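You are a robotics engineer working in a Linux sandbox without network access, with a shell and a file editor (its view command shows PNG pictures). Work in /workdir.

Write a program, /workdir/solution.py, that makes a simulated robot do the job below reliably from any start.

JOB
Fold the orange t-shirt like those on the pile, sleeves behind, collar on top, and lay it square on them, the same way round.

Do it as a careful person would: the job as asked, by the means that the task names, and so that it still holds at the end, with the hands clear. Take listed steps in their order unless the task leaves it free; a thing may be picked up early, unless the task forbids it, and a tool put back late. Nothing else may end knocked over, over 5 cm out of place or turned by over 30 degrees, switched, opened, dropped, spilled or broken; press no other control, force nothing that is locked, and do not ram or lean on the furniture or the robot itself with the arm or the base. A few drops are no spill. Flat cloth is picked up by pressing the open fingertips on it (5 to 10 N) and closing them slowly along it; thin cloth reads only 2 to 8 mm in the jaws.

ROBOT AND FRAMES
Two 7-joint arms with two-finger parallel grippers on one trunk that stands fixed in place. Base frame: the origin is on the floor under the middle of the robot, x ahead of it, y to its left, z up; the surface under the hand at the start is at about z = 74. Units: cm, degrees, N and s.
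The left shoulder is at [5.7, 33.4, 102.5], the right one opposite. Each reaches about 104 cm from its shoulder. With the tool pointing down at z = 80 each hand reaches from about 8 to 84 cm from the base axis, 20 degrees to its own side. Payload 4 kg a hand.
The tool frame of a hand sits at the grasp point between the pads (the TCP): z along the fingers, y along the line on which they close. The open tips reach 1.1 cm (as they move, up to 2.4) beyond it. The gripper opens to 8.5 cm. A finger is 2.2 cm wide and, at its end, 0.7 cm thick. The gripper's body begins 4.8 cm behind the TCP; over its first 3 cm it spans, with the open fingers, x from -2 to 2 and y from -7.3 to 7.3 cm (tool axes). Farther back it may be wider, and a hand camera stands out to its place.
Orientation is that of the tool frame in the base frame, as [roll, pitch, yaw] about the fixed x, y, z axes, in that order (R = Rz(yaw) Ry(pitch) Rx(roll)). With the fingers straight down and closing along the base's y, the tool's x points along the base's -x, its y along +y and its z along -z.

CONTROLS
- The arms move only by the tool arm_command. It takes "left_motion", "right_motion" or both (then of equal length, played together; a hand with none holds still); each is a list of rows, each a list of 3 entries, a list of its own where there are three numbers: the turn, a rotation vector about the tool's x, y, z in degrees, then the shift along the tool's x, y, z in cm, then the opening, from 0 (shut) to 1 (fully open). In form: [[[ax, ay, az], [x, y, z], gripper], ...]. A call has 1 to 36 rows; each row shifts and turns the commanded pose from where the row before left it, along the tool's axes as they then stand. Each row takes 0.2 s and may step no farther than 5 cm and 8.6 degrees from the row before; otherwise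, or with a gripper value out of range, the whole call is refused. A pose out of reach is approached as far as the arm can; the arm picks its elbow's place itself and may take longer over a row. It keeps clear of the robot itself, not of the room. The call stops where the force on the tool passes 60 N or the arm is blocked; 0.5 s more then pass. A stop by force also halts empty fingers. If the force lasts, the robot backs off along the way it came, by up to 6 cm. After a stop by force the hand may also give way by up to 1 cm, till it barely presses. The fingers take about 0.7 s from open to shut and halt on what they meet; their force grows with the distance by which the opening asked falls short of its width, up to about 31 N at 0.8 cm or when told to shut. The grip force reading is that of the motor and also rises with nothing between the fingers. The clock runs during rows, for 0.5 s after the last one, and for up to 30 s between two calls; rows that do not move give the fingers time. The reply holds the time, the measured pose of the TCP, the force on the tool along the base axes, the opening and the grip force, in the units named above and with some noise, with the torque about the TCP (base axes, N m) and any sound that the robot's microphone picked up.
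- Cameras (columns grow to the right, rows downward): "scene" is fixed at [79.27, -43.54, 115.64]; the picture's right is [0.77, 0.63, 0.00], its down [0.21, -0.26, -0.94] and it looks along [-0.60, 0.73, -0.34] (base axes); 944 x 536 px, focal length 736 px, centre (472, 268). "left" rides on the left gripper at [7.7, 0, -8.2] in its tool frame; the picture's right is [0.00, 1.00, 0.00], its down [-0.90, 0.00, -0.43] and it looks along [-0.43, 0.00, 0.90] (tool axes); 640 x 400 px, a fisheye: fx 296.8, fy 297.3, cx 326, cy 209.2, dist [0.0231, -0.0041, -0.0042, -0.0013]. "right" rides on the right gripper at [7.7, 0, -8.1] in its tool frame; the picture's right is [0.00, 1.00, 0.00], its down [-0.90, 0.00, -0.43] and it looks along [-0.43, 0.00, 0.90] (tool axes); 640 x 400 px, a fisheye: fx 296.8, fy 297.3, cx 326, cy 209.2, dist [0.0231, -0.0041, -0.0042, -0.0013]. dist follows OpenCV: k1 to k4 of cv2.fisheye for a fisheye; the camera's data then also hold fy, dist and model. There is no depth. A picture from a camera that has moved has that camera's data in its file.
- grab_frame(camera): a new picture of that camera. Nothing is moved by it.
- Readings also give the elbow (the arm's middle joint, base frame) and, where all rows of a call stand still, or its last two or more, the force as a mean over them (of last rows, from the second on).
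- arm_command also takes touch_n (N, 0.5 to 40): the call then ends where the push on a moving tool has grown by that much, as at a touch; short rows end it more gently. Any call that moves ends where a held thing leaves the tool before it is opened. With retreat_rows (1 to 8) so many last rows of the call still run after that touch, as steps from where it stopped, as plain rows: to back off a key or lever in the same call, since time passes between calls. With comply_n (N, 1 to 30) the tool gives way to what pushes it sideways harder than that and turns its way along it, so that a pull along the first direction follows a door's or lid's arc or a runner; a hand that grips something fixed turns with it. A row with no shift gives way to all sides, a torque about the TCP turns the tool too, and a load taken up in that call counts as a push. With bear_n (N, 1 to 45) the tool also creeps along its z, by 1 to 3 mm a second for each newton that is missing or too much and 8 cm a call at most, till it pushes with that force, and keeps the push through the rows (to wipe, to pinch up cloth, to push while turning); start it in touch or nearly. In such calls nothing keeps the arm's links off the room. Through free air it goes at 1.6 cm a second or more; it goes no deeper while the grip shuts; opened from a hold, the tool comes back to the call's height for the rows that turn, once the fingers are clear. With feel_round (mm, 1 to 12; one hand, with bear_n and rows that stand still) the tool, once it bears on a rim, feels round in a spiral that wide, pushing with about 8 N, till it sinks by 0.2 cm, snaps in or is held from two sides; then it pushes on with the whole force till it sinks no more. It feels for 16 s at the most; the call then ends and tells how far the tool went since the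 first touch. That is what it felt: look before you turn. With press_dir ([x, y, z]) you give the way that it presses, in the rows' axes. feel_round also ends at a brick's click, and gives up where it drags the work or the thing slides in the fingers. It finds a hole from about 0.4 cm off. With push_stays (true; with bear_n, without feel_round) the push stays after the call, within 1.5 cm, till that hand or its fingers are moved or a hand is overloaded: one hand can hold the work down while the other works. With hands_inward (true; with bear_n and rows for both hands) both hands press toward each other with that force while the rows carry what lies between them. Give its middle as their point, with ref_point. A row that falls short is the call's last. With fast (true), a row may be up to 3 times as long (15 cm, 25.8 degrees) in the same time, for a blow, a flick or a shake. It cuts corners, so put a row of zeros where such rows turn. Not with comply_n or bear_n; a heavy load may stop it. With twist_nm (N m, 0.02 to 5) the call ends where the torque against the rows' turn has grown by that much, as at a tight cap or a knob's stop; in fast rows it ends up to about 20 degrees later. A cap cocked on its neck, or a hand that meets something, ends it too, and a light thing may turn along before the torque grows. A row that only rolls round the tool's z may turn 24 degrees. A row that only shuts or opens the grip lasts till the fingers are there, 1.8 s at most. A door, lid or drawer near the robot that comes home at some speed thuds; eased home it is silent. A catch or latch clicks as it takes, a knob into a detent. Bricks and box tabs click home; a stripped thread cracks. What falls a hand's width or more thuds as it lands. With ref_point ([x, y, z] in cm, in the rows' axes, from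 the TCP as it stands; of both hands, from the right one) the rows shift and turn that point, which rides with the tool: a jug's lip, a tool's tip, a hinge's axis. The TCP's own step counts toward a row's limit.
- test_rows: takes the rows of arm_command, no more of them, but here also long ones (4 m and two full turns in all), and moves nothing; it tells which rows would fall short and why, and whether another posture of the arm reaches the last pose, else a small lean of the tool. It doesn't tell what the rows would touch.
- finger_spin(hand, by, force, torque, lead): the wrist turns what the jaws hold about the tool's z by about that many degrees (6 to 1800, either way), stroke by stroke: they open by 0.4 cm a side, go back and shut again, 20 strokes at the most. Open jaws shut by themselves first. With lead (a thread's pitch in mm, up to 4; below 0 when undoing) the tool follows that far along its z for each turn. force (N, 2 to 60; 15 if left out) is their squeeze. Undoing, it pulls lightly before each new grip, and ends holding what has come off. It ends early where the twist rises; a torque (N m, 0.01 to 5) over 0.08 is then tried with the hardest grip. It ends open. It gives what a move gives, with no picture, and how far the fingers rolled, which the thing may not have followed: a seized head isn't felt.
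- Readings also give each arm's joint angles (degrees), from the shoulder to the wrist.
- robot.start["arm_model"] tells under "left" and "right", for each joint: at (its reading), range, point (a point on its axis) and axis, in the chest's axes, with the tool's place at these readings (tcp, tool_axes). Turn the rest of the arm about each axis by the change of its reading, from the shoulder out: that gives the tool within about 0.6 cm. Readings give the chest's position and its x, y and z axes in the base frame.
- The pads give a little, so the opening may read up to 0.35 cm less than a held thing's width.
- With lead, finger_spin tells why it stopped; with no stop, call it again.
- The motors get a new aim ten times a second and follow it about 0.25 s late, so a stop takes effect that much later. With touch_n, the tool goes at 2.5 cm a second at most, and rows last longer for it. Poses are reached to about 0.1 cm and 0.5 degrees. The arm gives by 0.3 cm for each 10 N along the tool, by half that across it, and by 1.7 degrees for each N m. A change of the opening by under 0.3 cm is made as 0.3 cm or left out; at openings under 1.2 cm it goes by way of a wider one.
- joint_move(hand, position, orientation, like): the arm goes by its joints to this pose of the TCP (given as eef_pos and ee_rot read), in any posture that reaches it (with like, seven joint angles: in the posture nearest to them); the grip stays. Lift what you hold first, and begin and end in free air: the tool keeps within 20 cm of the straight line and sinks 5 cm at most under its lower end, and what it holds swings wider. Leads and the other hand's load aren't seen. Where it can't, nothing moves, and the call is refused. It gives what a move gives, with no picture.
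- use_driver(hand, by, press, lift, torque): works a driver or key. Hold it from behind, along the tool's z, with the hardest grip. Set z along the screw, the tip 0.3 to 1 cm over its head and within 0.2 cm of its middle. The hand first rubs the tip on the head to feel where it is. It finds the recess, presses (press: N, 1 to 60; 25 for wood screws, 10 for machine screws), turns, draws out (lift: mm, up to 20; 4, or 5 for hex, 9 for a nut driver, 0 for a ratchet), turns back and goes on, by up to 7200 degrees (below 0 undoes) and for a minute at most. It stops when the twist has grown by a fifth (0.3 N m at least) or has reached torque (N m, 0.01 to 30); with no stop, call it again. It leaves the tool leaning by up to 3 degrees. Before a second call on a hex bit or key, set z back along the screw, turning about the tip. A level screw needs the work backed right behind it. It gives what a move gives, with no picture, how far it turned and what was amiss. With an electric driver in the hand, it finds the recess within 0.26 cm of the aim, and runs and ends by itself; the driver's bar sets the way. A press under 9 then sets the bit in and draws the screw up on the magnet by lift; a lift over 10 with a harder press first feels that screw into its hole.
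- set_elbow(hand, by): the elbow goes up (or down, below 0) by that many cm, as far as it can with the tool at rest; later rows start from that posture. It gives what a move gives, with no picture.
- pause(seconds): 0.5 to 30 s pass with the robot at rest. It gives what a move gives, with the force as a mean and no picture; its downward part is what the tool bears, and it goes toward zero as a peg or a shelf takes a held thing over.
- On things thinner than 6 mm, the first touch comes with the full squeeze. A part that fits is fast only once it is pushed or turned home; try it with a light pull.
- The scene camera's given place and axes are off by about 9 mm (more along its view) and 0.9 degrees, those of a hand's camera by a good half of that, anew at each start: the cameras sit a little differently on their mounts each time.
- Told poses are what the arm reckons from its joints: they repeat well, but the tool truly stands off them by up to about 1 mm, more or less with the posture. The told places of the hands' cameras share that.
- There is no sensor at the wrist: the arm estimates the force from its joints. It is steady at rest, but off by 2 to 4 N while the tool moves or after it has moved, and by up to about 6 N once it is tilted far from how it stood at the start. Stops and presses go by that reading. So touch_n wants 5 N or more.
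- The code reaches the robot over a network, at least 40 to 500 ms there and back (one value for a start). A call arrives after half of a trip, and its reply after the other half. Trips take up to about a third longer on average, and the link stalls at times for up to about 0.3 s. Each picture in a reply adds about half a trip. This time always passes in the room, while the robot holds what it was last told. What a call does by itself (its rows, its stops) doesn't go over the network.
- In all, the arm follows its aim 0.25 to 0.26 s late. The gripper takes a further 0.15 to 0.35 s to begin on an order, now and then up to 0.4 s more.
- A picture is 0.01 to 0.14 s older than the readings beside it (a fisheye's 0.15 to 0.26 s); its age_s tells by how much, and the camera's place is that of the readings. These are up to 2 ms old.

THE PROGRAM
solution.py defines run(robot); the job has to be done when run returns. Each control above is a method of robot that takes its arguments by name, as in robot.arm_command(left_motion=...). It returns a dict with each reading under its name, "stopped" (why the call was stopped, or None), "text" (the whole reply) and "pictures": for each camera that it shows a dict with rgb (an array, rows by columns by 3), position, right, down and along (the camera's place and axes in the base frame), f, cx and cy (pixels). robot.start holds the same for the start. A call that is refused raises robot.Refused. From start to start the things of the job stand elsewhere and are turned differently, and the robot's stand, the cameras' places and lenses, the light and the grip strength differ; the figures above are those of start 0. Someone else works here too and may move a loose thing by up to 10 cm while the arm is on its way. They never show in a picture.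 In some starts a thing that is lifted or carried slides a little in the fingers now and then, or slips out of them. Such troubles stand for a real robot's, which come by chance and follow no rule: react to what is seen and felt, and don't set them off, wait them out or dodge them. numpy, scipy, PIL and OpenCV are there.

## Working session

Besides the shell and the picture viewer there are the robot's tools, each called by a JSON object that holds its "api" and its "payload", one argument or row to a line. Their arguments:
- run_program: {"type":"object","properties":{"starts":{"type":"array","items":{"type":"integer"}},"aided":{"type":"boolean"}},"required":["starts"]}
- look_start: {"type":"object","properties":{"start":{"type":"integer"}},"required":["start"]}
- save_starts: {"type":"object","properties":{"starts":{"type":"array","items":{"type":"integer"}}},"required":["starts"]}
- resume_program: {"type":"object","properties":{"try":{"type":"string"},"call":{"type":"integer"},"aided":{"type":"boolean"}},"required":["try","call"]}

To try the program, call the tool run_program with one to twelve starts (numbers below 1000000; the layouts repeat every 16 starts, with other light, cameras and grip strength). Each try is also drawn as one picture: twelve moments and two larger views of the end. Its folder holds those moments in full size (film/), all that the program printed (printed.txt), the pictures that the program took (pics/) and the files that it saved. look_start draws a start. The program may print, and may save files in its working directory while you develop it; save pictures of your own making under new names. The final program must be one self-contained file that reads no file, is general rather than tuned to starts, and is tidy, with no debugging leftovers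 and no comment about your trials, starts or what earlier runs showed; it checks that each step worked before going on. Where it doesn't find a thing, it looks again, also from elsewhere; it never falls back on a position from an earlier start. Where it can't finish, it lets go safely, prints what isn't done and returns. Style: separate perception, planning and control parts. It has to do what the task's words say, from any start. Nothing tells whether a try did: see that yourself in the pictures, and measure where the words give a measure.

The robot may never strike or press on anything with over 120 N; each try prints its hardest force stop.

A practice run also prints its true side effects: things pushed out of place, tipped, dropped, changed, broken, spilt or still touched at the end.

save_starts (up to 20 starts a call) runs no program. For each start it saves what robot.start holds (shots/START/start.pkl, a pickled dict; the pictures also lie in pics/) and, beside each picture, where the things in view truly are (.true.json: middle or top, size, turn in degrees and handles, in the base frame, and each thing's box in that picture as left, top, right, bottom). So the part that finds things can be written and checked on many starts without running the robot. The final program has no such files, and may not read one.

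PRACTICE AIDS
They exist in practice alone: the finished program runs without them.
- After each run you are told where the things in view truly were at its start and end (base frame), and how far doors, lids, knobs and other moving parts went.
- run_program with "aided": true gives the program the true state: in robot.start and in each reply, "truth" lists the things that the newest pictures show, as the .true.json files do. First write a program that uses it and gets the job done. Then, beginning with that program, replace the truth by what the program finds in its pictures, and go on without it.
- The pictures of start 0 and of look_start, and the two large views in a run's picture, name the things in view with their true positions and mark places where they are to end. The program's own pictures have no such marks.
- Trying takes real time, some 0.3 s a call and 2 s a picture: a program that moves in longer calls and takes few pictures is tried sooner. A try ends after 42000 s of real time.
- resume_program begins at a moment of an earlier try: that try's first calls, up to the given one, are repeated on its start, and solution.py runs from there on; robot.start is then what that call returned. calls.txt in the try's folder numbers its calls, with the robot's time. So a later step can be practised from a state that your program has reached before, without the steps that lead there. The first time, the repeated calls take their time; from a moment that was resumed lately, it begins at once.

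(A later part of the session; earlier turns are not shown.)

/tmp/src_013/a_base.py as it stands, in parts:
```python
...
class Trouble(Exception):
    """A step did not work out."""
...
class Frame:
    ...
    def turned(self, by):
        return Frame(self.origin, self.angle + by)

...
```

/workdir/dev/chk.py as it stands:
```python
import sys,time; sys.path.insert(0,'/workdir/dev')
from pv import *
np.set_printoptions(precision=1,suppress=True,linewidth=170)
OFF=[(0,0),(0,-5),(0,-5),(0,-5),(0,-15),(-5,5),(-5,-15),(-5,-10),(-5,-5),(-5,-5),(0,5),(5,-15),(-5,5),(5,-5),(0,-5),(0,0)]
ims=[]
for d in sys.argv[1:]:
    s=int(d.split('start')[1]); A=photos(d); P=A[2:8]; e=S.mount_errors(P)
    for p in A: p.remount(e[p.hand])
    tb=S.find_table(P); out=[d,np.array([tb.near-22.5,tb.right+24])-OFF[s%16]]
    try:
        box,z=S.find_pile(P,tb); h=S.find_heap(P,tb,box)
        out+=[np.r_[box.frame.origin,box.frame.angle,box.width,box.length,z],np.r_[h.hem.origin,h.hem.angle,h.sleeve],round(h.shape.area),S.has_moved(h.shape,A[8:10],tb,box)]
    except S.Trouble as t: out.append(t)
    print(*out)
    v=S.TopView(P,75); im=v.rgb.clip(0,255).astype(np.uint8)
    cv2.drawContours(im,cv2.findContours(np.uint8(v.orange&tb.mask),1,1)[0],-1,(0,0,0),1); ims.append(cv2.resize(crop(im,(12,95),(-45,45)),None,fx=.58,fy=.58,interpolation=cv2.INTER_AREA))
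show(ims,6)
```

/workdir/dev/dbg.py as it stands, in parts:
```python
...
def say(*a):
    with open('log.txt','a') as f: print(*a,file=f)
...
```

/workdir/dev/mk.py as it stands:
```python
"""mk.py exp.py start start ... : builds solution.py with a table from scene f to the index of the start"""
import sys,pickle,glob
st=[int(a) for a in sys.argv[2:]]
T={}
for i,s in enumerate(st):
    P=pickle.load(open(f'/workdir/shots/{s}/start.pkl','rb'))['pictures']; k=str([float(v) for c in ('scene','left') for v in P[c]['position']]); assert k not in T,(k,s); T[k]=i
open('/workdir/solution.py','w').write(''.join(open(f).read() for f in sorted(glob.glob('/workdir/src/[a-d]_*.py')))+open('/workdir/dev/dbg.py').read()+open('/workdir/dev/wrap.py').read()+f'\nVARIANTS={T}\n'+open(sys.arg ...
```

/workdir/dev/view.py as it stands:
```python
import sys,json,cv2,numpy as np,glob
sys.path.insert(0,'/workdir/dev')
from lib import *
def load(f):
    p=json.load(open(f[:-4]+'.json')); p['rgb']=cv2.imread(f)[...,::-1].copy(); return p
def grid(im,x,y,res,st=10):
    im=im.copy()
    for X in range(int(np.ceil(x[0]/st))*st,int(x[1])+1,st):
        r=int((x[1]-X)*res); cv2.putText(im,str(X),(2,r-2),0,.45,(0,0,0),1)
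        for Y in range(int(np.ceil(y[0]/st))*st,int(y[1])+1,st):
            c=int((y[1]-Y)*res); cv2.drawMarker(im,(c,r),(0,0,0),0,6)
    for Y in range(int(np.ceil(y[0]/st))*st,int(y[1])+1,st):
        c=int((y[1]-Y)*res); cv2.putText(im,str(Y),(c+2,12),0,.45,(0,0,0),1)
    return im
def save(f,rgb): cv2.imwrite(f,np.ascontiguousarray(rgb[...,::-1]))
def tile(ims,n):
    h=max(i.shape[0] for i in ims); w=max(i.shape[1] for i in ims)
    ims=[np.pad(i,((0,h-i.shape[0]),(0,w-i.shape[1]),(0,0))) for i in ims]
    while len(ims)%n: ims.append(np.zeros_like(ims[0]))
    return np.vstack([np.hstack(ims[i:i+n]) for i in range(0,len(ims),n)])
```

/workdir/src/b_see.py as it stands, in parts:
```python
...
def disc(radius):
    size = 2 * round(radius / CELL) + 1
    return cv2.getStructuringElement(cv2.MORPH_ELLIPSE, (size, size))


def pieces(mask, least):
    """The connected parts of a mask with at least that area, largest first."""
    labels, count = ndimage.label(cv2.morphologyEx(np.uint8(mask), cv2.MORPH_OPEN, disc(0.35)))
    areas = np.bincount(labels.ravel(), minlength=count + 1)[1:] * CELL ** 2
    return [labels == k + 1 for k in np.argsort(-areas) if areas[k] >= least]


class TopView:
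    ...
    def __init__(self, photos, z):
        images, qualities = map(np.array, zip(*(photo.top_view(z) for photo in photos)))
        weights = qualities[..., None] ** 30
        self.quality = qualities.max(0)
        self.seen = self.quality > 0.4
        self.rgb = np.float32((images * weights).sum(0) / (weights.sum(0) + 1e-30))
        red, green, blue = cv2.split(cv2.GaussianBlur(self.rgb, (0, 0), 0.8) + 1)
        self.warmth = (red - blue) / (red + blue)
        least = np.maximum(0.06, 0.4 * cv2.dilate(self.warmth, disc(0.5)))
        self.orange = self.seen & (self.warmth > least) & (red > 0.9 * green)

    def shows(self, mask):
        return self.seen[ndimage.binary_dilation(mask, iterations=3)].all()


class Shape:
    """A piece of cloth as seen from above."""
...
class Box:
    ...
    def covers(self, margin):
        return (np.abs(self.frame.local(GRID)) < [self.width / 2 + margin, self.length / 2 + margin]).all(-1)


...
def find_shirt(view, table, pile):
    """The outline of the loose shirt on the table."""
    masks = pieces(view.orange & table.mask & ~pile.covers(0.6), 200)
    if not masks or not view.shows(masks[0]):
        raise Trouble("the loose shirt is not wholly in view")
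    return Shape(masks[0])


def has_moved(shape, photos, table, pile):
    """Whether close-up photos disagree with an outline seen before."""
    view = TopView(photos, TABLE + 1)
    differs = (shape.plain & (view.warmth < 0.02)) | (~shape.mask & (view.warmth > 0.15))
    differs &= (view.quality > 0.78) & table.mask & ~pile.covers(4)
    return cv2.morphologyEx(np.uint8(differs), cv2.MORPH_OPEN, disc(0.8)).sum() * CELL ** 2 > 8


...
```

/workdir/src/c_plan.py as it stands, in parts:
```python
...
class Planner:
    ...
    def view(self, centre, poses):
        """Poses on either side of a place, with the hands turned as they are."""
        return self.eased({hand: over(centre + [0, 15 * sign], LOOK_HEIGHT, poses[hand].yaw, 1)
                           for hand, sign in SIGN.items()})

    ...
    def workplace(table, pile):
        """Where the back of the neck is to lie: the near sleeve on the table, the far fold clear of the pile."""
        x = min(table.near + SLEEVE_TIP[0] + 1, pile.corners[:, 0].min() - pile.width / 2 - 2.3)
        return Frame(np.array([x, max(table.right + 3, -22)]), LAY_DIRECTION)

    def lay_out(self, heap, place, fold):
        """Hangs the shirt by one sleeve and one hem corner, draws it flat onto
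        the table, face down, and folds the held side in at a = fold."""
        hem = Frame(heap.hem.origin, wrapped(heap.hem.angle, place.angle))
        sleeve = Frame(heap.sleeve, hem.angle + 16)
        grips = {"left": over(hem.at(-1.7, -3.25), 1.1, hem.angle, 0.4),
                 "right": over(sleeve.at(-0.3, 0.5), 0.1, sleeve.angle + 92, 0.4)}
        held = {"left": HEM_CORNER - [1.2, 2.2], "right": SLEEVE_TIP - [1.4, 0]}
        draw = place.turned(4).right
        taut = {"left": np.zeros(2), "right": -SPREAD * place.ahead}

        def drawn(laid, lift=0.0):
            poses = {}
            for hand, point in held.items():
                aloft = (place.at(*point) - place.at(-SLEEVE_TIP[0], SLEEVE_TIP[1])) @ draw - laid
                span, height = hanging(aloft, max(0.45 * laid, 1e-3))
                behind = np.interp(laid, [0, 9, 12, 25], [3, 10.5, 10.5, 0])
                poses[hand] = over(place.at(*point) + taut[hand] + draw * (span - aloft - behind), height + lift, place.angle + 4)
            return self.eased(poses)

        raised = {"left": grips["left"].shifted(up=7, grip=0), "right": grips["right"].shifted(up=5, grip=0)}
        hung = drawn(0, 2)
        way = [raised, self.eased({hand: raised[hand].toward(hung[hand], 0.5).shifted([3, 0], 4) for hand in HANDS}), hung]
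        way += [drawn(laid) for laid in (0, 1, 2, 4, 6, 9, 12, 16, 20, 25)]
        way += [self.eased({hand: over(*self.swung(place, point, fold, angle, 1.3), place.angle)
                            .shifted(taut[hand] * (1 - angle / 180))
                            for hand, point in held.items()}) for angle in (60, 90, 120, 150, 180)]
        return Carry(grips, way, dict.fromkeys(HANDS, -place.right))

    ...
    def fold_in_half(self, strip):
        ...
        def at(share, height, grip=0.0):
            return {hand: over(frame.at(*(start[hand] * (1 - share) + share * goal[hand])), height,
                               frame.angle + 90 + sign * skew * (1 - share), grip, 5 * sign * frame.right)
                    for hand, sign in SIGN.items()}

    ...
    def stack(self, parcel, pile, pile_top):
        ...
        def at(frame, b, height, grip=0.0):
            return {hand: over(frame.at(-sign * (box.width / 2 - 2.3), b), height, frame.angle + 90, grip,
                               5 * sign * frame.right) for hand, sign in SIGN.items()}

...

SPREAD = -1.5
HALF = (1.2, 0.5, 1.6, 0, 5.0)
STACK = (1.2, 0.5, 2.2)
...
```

View /tmp/a.png

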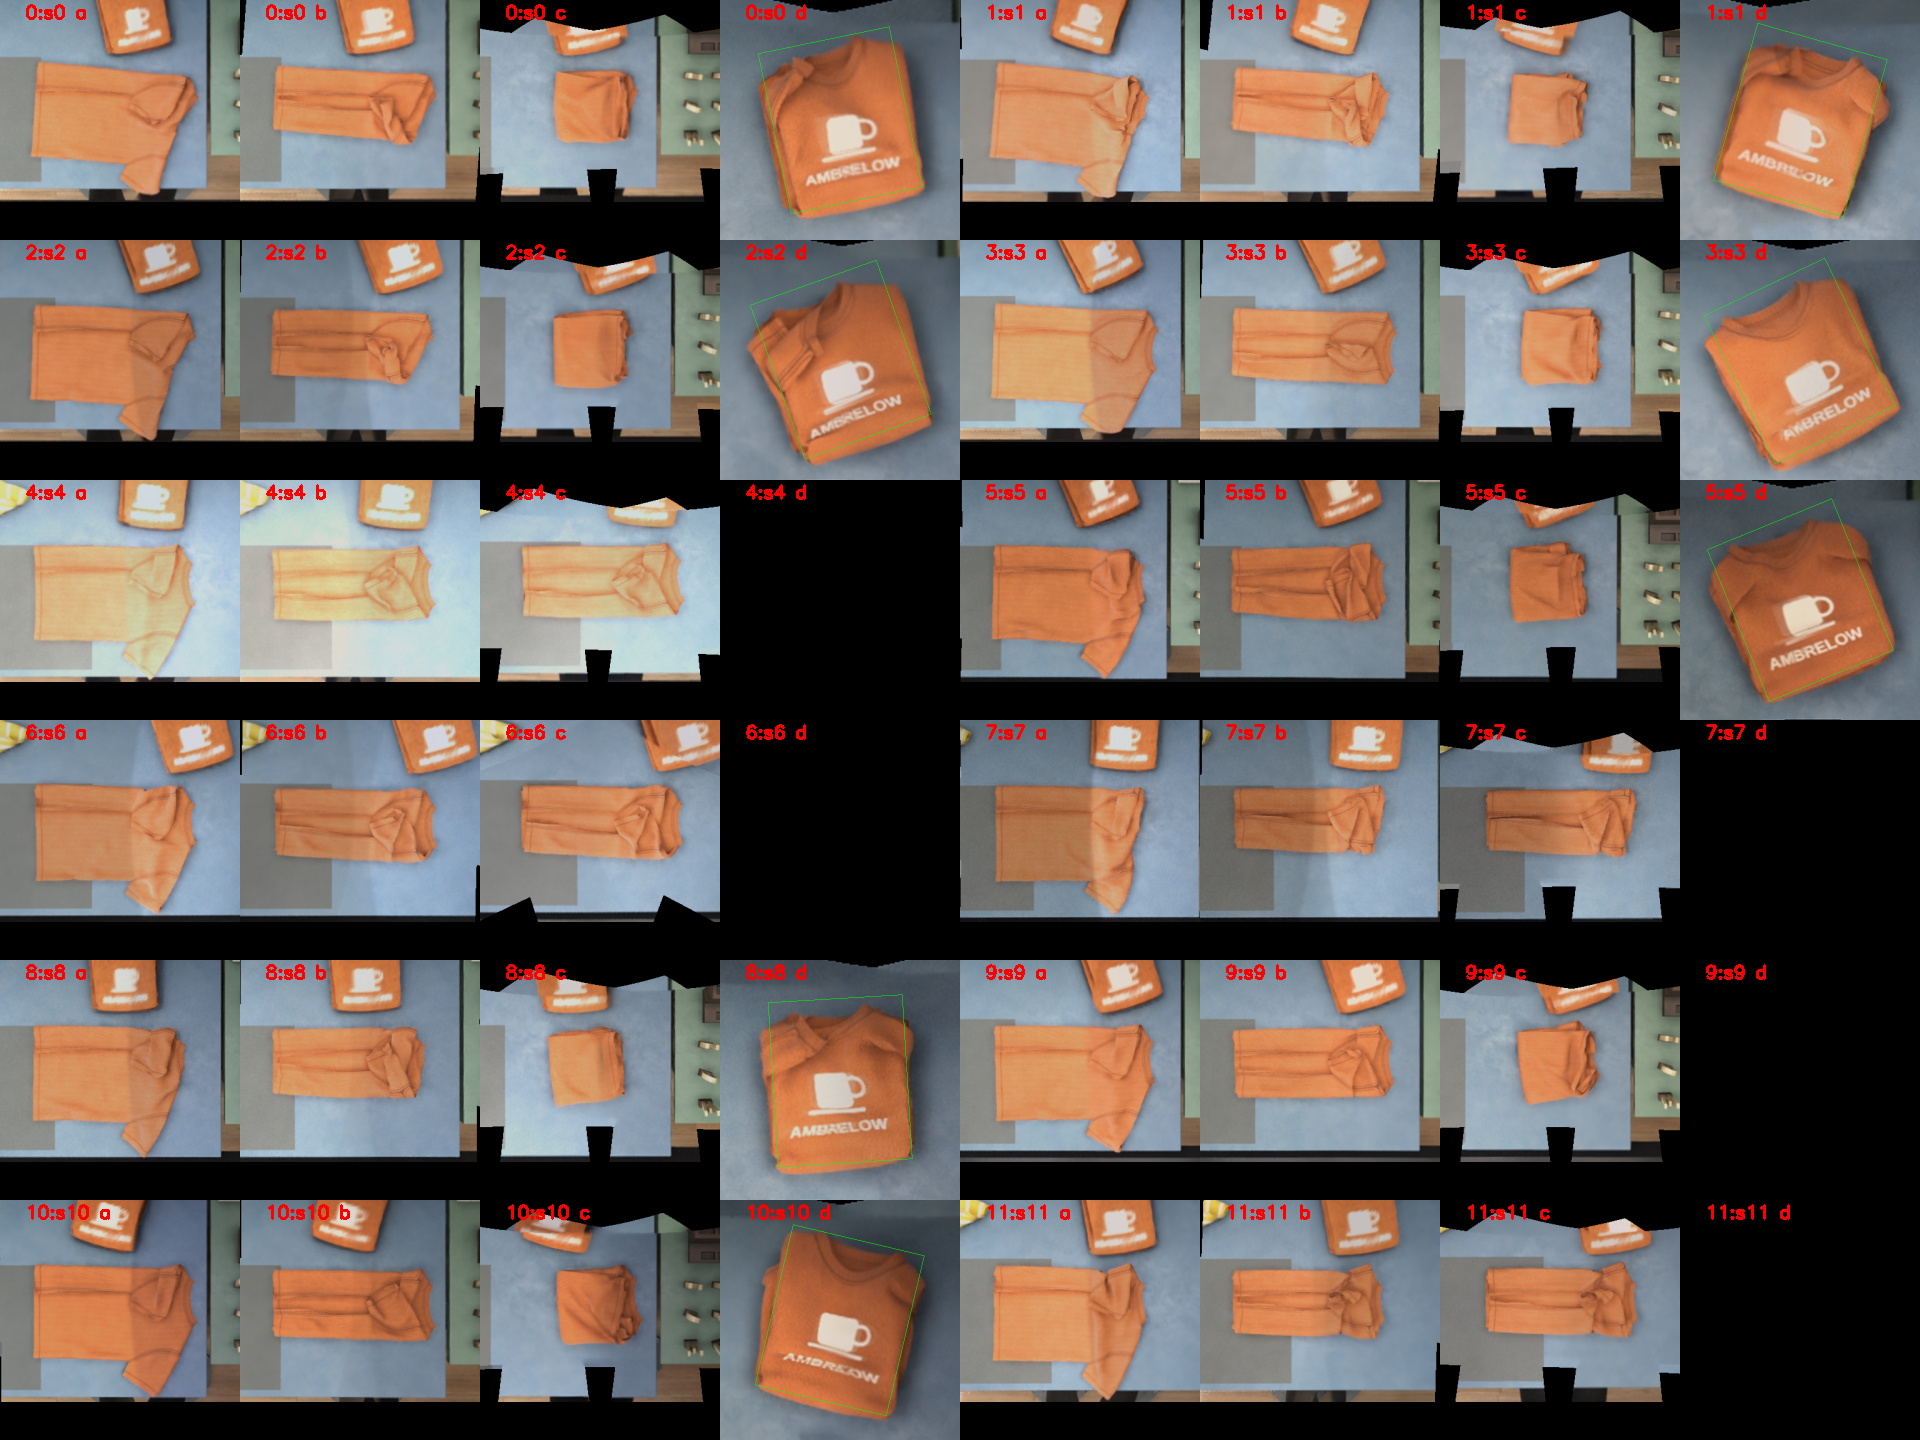

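```bash
cd /workdir && python3 - <<'E'
import sys; sys.path.insert(0,'/workdir/dev')
from view import *
ims=[]
for r in ('014_start3','014_start10','013_start0','013_start9'):
    fs=sorted(glob.glob(f'runs/{r}/pics/*.png'))
    for f in (f'runs/{r}/top_d.png',fs[-3],fs[-1]):
        im=cv2.imread(f); 
        if 'top' in f: im=cv2.copyMakeBorder(cv2.resize(im,(340,340)),0,0,100,100,0)
        else: im=cv2.resize(im,(540,340),interpolation=cv2.INTER_AREA)
        cv2.putText(im,r,(25,18),0,.6,(0,0,255),2); ims.append(im)
cv2.imwrite('/tmp/a.png',tile(ims,3))
E
```

```text
(no output)
```

View /tmp/a.png

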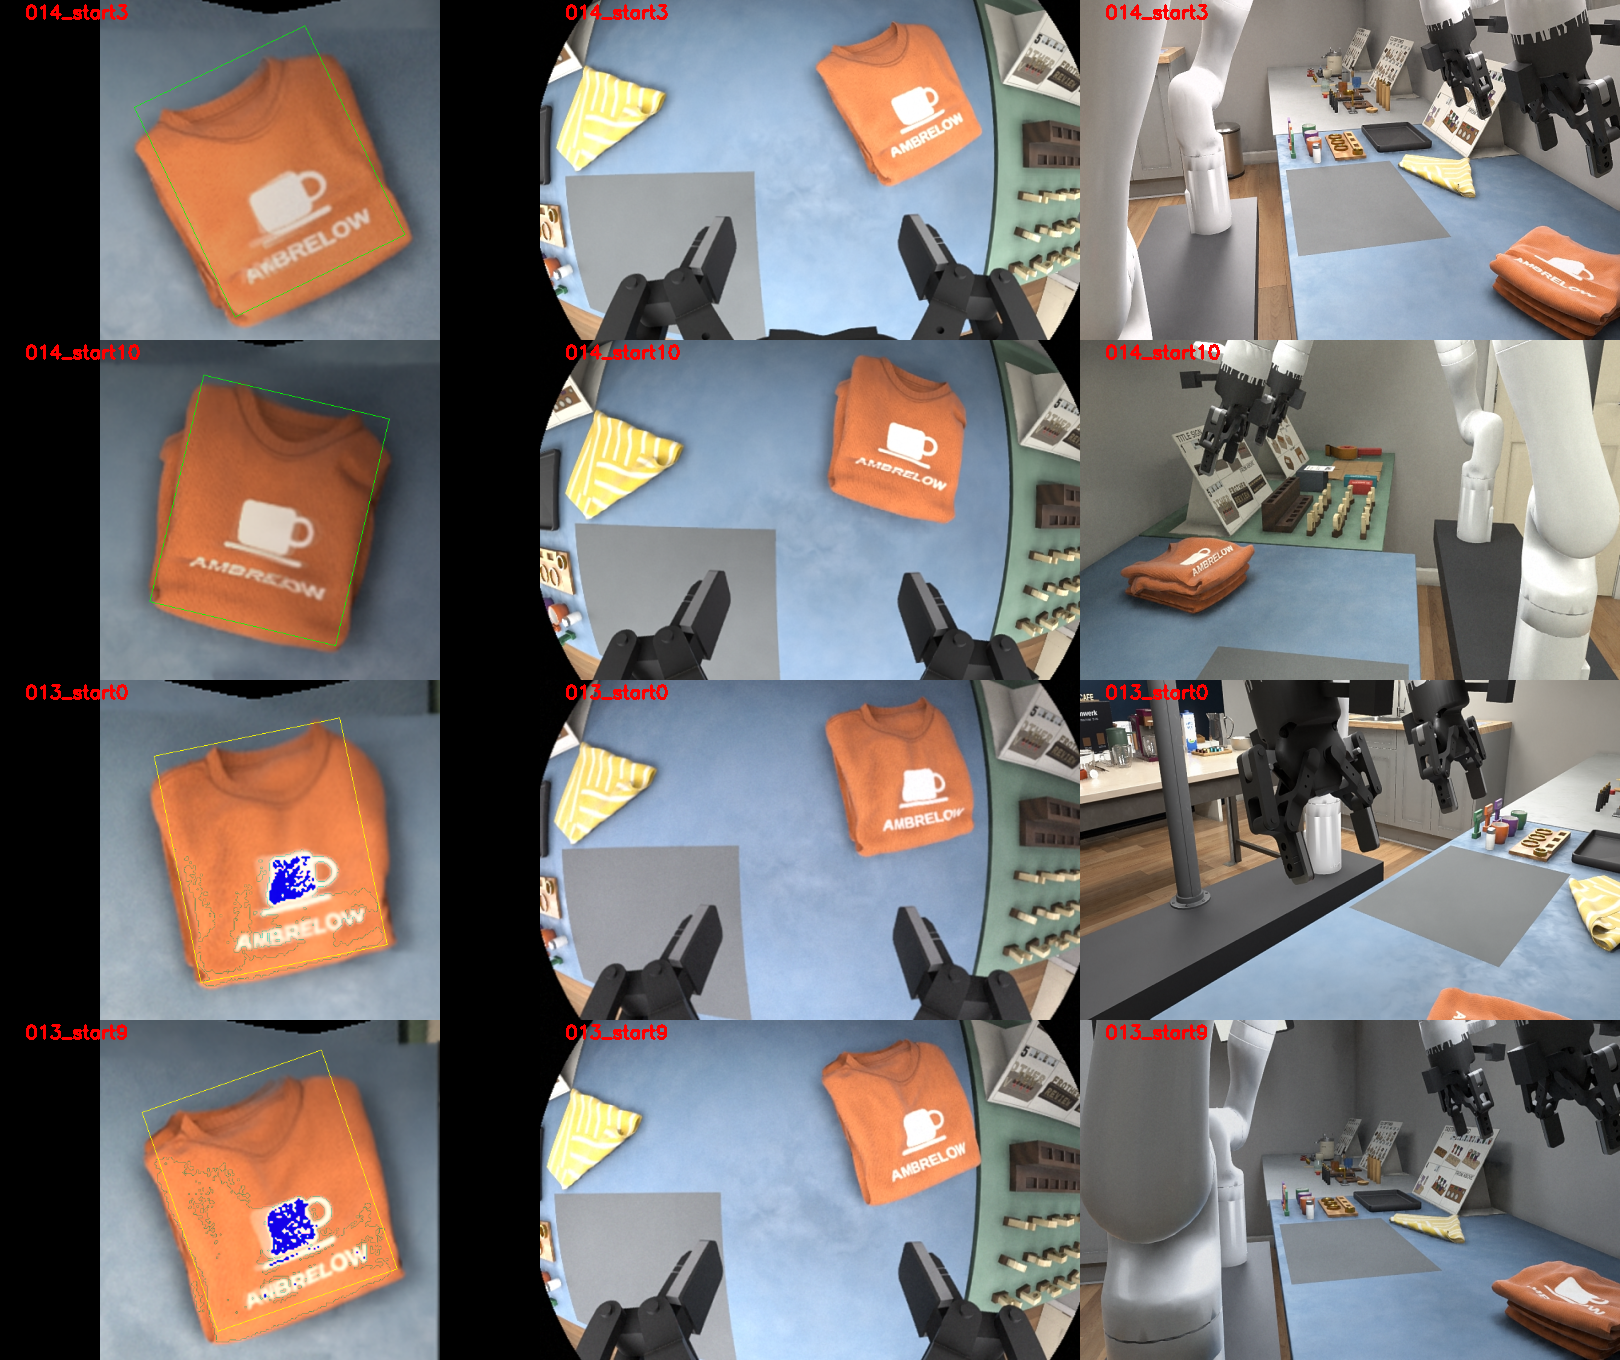

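```bash
cd /workdir && python3 - <<'E'
s=open('src/c_plan.py').read()
s=s.replace("max(table.right + 3, -22)]","max(table.right + 3, -15)]")
s=s.replace("        draw = place.turned(4).right\n","        SPREAD, SLANT = LAY\n        draw = place.turned(SLANT).right\n")
s=s.replace("height + lift, place.angle + 4)","height + lift, place.angle + SLANT * (1 - laid / 30))")
s=s.replace("SPREAD = -1.5\n","LAY = (0, 4)\n")
s=s.replace("5 * sign * frame.right) for hand","8 * sign * frame.right) for hand")
s=s.replace("grip, 5 * sign * frame.right)","grip, 8 * sign * frame.right)")
open('src/c_plan.py','w').write(s)
s=open('src/b_see.py').read()
s=s.replace("""    differs &= (view.quality > 0.78) & table.mask & ~pile.covers(4)
""","""    differs &= (view.quality > 0.78) & table.mask & ~pile.covers(4)
    differs &= cv2.dilate(np.uint8(shape.mask), disc(3.0)) > 0
""")
s=s.replace("""    masks = pieces(view.orange & table.mask & ~pile.covers(0.6), 200)
    if not masks or not view.shows(masks[0]):
        raise Trouble("the loose shirt is not wholly in view")
    return Shape(masks[0])
""","""    masks = pieces(view.orange & table.mask & ~pile.covers(0.6), 200)
    mask = min(masks, key=lambda mask: np.median(view.yellowness[mask]), default=None)
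    if mask is None or not view.shows(mask):
        raise Trouble("the loose shirt is not wholly in view")
    return Shape(mask)
""")
s=s.replace("""        least = np.maximum(0.06""","""        self.yellowness = (green - blue) / np.maximum(red - blue, 1)
        least = np.maximum(0.06""")
open('src/b_see.py','w').write(s)
E
cat > dev/x4.py <<'E'
def setup(V):
    global STACK,LAY,HALF,DRAPE
    LAY=([-.4,.6][V//3%2],[9,14,19][V%3]); HALF=[(.9,.45,1.3,0,4.5),(1.2,.5,1.5,30,4.5)][V%2]; STACK=(1.2,.5,2.6)
    DRAPE=[lambda L:[(L-2,L+1.5),(L+3,L+1),(L+3,L-3),(L-3,L-6),(L-10,11),(6,5)],
           lambda L:[(L-2,L+1.5),(L+2.5,L+1),(L+1,L-1.5),(L-3,L-3.5),(L-9,14.5),(7,9),(3.5,4.5)]][1]
    say('V',V,LAY,HALF,STACK)
E
cat dev/pv.py | head -30; sed -i 's/^LAY = (0, 4)/LAY = (0, 19)/' src/c_plan.py; python3 dev/fake2.py 0 1 4 5 6 9 10 11 14 15 2>&1 | grep -v place | cut -c1-200;  python3 dev/mk.py dev/x4.py 0 1 2 3 4 5 6 7 8 9 10 11
```

```text
import sys,glob,json,re,os,pickle,numpy as np,cv2,types
def lib():
    m=types.ModuleType('sol'); sys.modules['sol']=m
    exec(compile(''.join(open(f).read() for f in sorted(glob.glob('/workdir/src/[a-d]_*.py'))),'sol','exec'),m.__dict__); return m
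S=lib()
def load(f):
    j=json.load(open(f[:-4]+'.json')); j['rgb']=cv2.imread(f)[...,::-1].copy(); return j
def photos(d,pat=''):
    out=[]
    for f in sorted(glob.glob(f'/workdir/runs/{d}/pics/*.png')):
        b=os.path.basename(f)
        if 'scene' in b or not re.search(pat,b): continue
        p=S.Photo('left' if 'left' in b else 'right',load(f),np.zeros(6)); p.name=b[:-4]; out.append(p)
    return out
def tile(ims,n):
    h=max(i.shape[0] for i in ims); w=max(i.shape[1] for i in ims)
    ims=[np.pad(i if i.ndim==3 else np.dstack([i]*3),((0,h-i.shape[0]),(0,w-i.shape[1]),(0,0))) for i in ims]
    while len(ims)%n: ims.append(np.zeros_like(ims[0]))
    return np.vstack([np.hstack(ims[i:i+n]) for i in range(0,len(ims),n)])
def show(ims,n,f='/tmp/a.png'): cv2.imwrite(f,tile(ims,n)[...,::-1])
def px(p): return ((np.array([S.MAP_X,S.MAP_Y])-np.asarray(p)[...,:2])/S.CELL)[...,::-1]
def crop(im,x,y,k=1):
    a=px([x[1],y[1]]).astype(int); b=px([x[0],y[0]]).astype(int)
    return cv2.resize(im[max(a[1],0):b[1],max(a[0],0):b[0]],None,fx=k,fy=k,interpolation=cv2.INTER_CUBIC)
0 call 35 left {'q6': (5.4, [38.0, 26.0, 77.0])}
   t 91.0 calls 52
1 call 35 left {'q6': (6.6, [39.0, 26.0, 77.0])}
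   t 92.2 calls 52
   t 92.2 calls 52
5 call 35 left {'q6': (3.5, [36.0, 26.0, 77.0])}
5 call 36 left {'q6': (6.2, [36.0, 26.0, 78.0])}
   t 91.8 calls 52
6 call 35 left {'q6': (1.9, [35.0, 26.0, 77.0])}
6 call 36 left {'q6': (5.9, [35.0, 26.0, 78.0])}
   t 92.0 calls 52
9 call 35 left {'q6': (7.9, [34.0, 26.0, 77.0])}
   t 91.2 calls 52
   t 93.2 calls 52
   t 91.2 calls 52
14 call 35 left {'q6': (6.2, [39.0, 26.0, 77.0])}
   t 92.0 calls 52
   t 92.4 calls 52
```

```bash
cd /workdir && sed -i 's/(1 - share), grip, 8 \* sign/(1 - share), grip, 5 * sign/' src/c_plan.py && python3 dev/chk.py 014_start4 014_start6 014_start11 2>&1 | cut -c1-250; python3 dev/mk.py dev/x4.py 0 1 2 3 4 5 6 7 8 9 10 11
```

```text
014_start4 [0.7 0. ] [ 73.9 -11.4  -4.8  17.6  21.8  77.9] [ 49.9  -1.6  73.2  47.  -34. ] 667 False
014_start6 [0.5 0.2] [ 68.  -20.9  16.1  18.   21.8  77.6] [ 46.3  -2.1  74.1  44.1 -34.7] 668 False
014_start11 [0.7 0.3] [ 75.9 -12.3   9.3  17.8  22.   77.4] [ 55.   -0.1  69.   49.5 -32.5] 673 False
```

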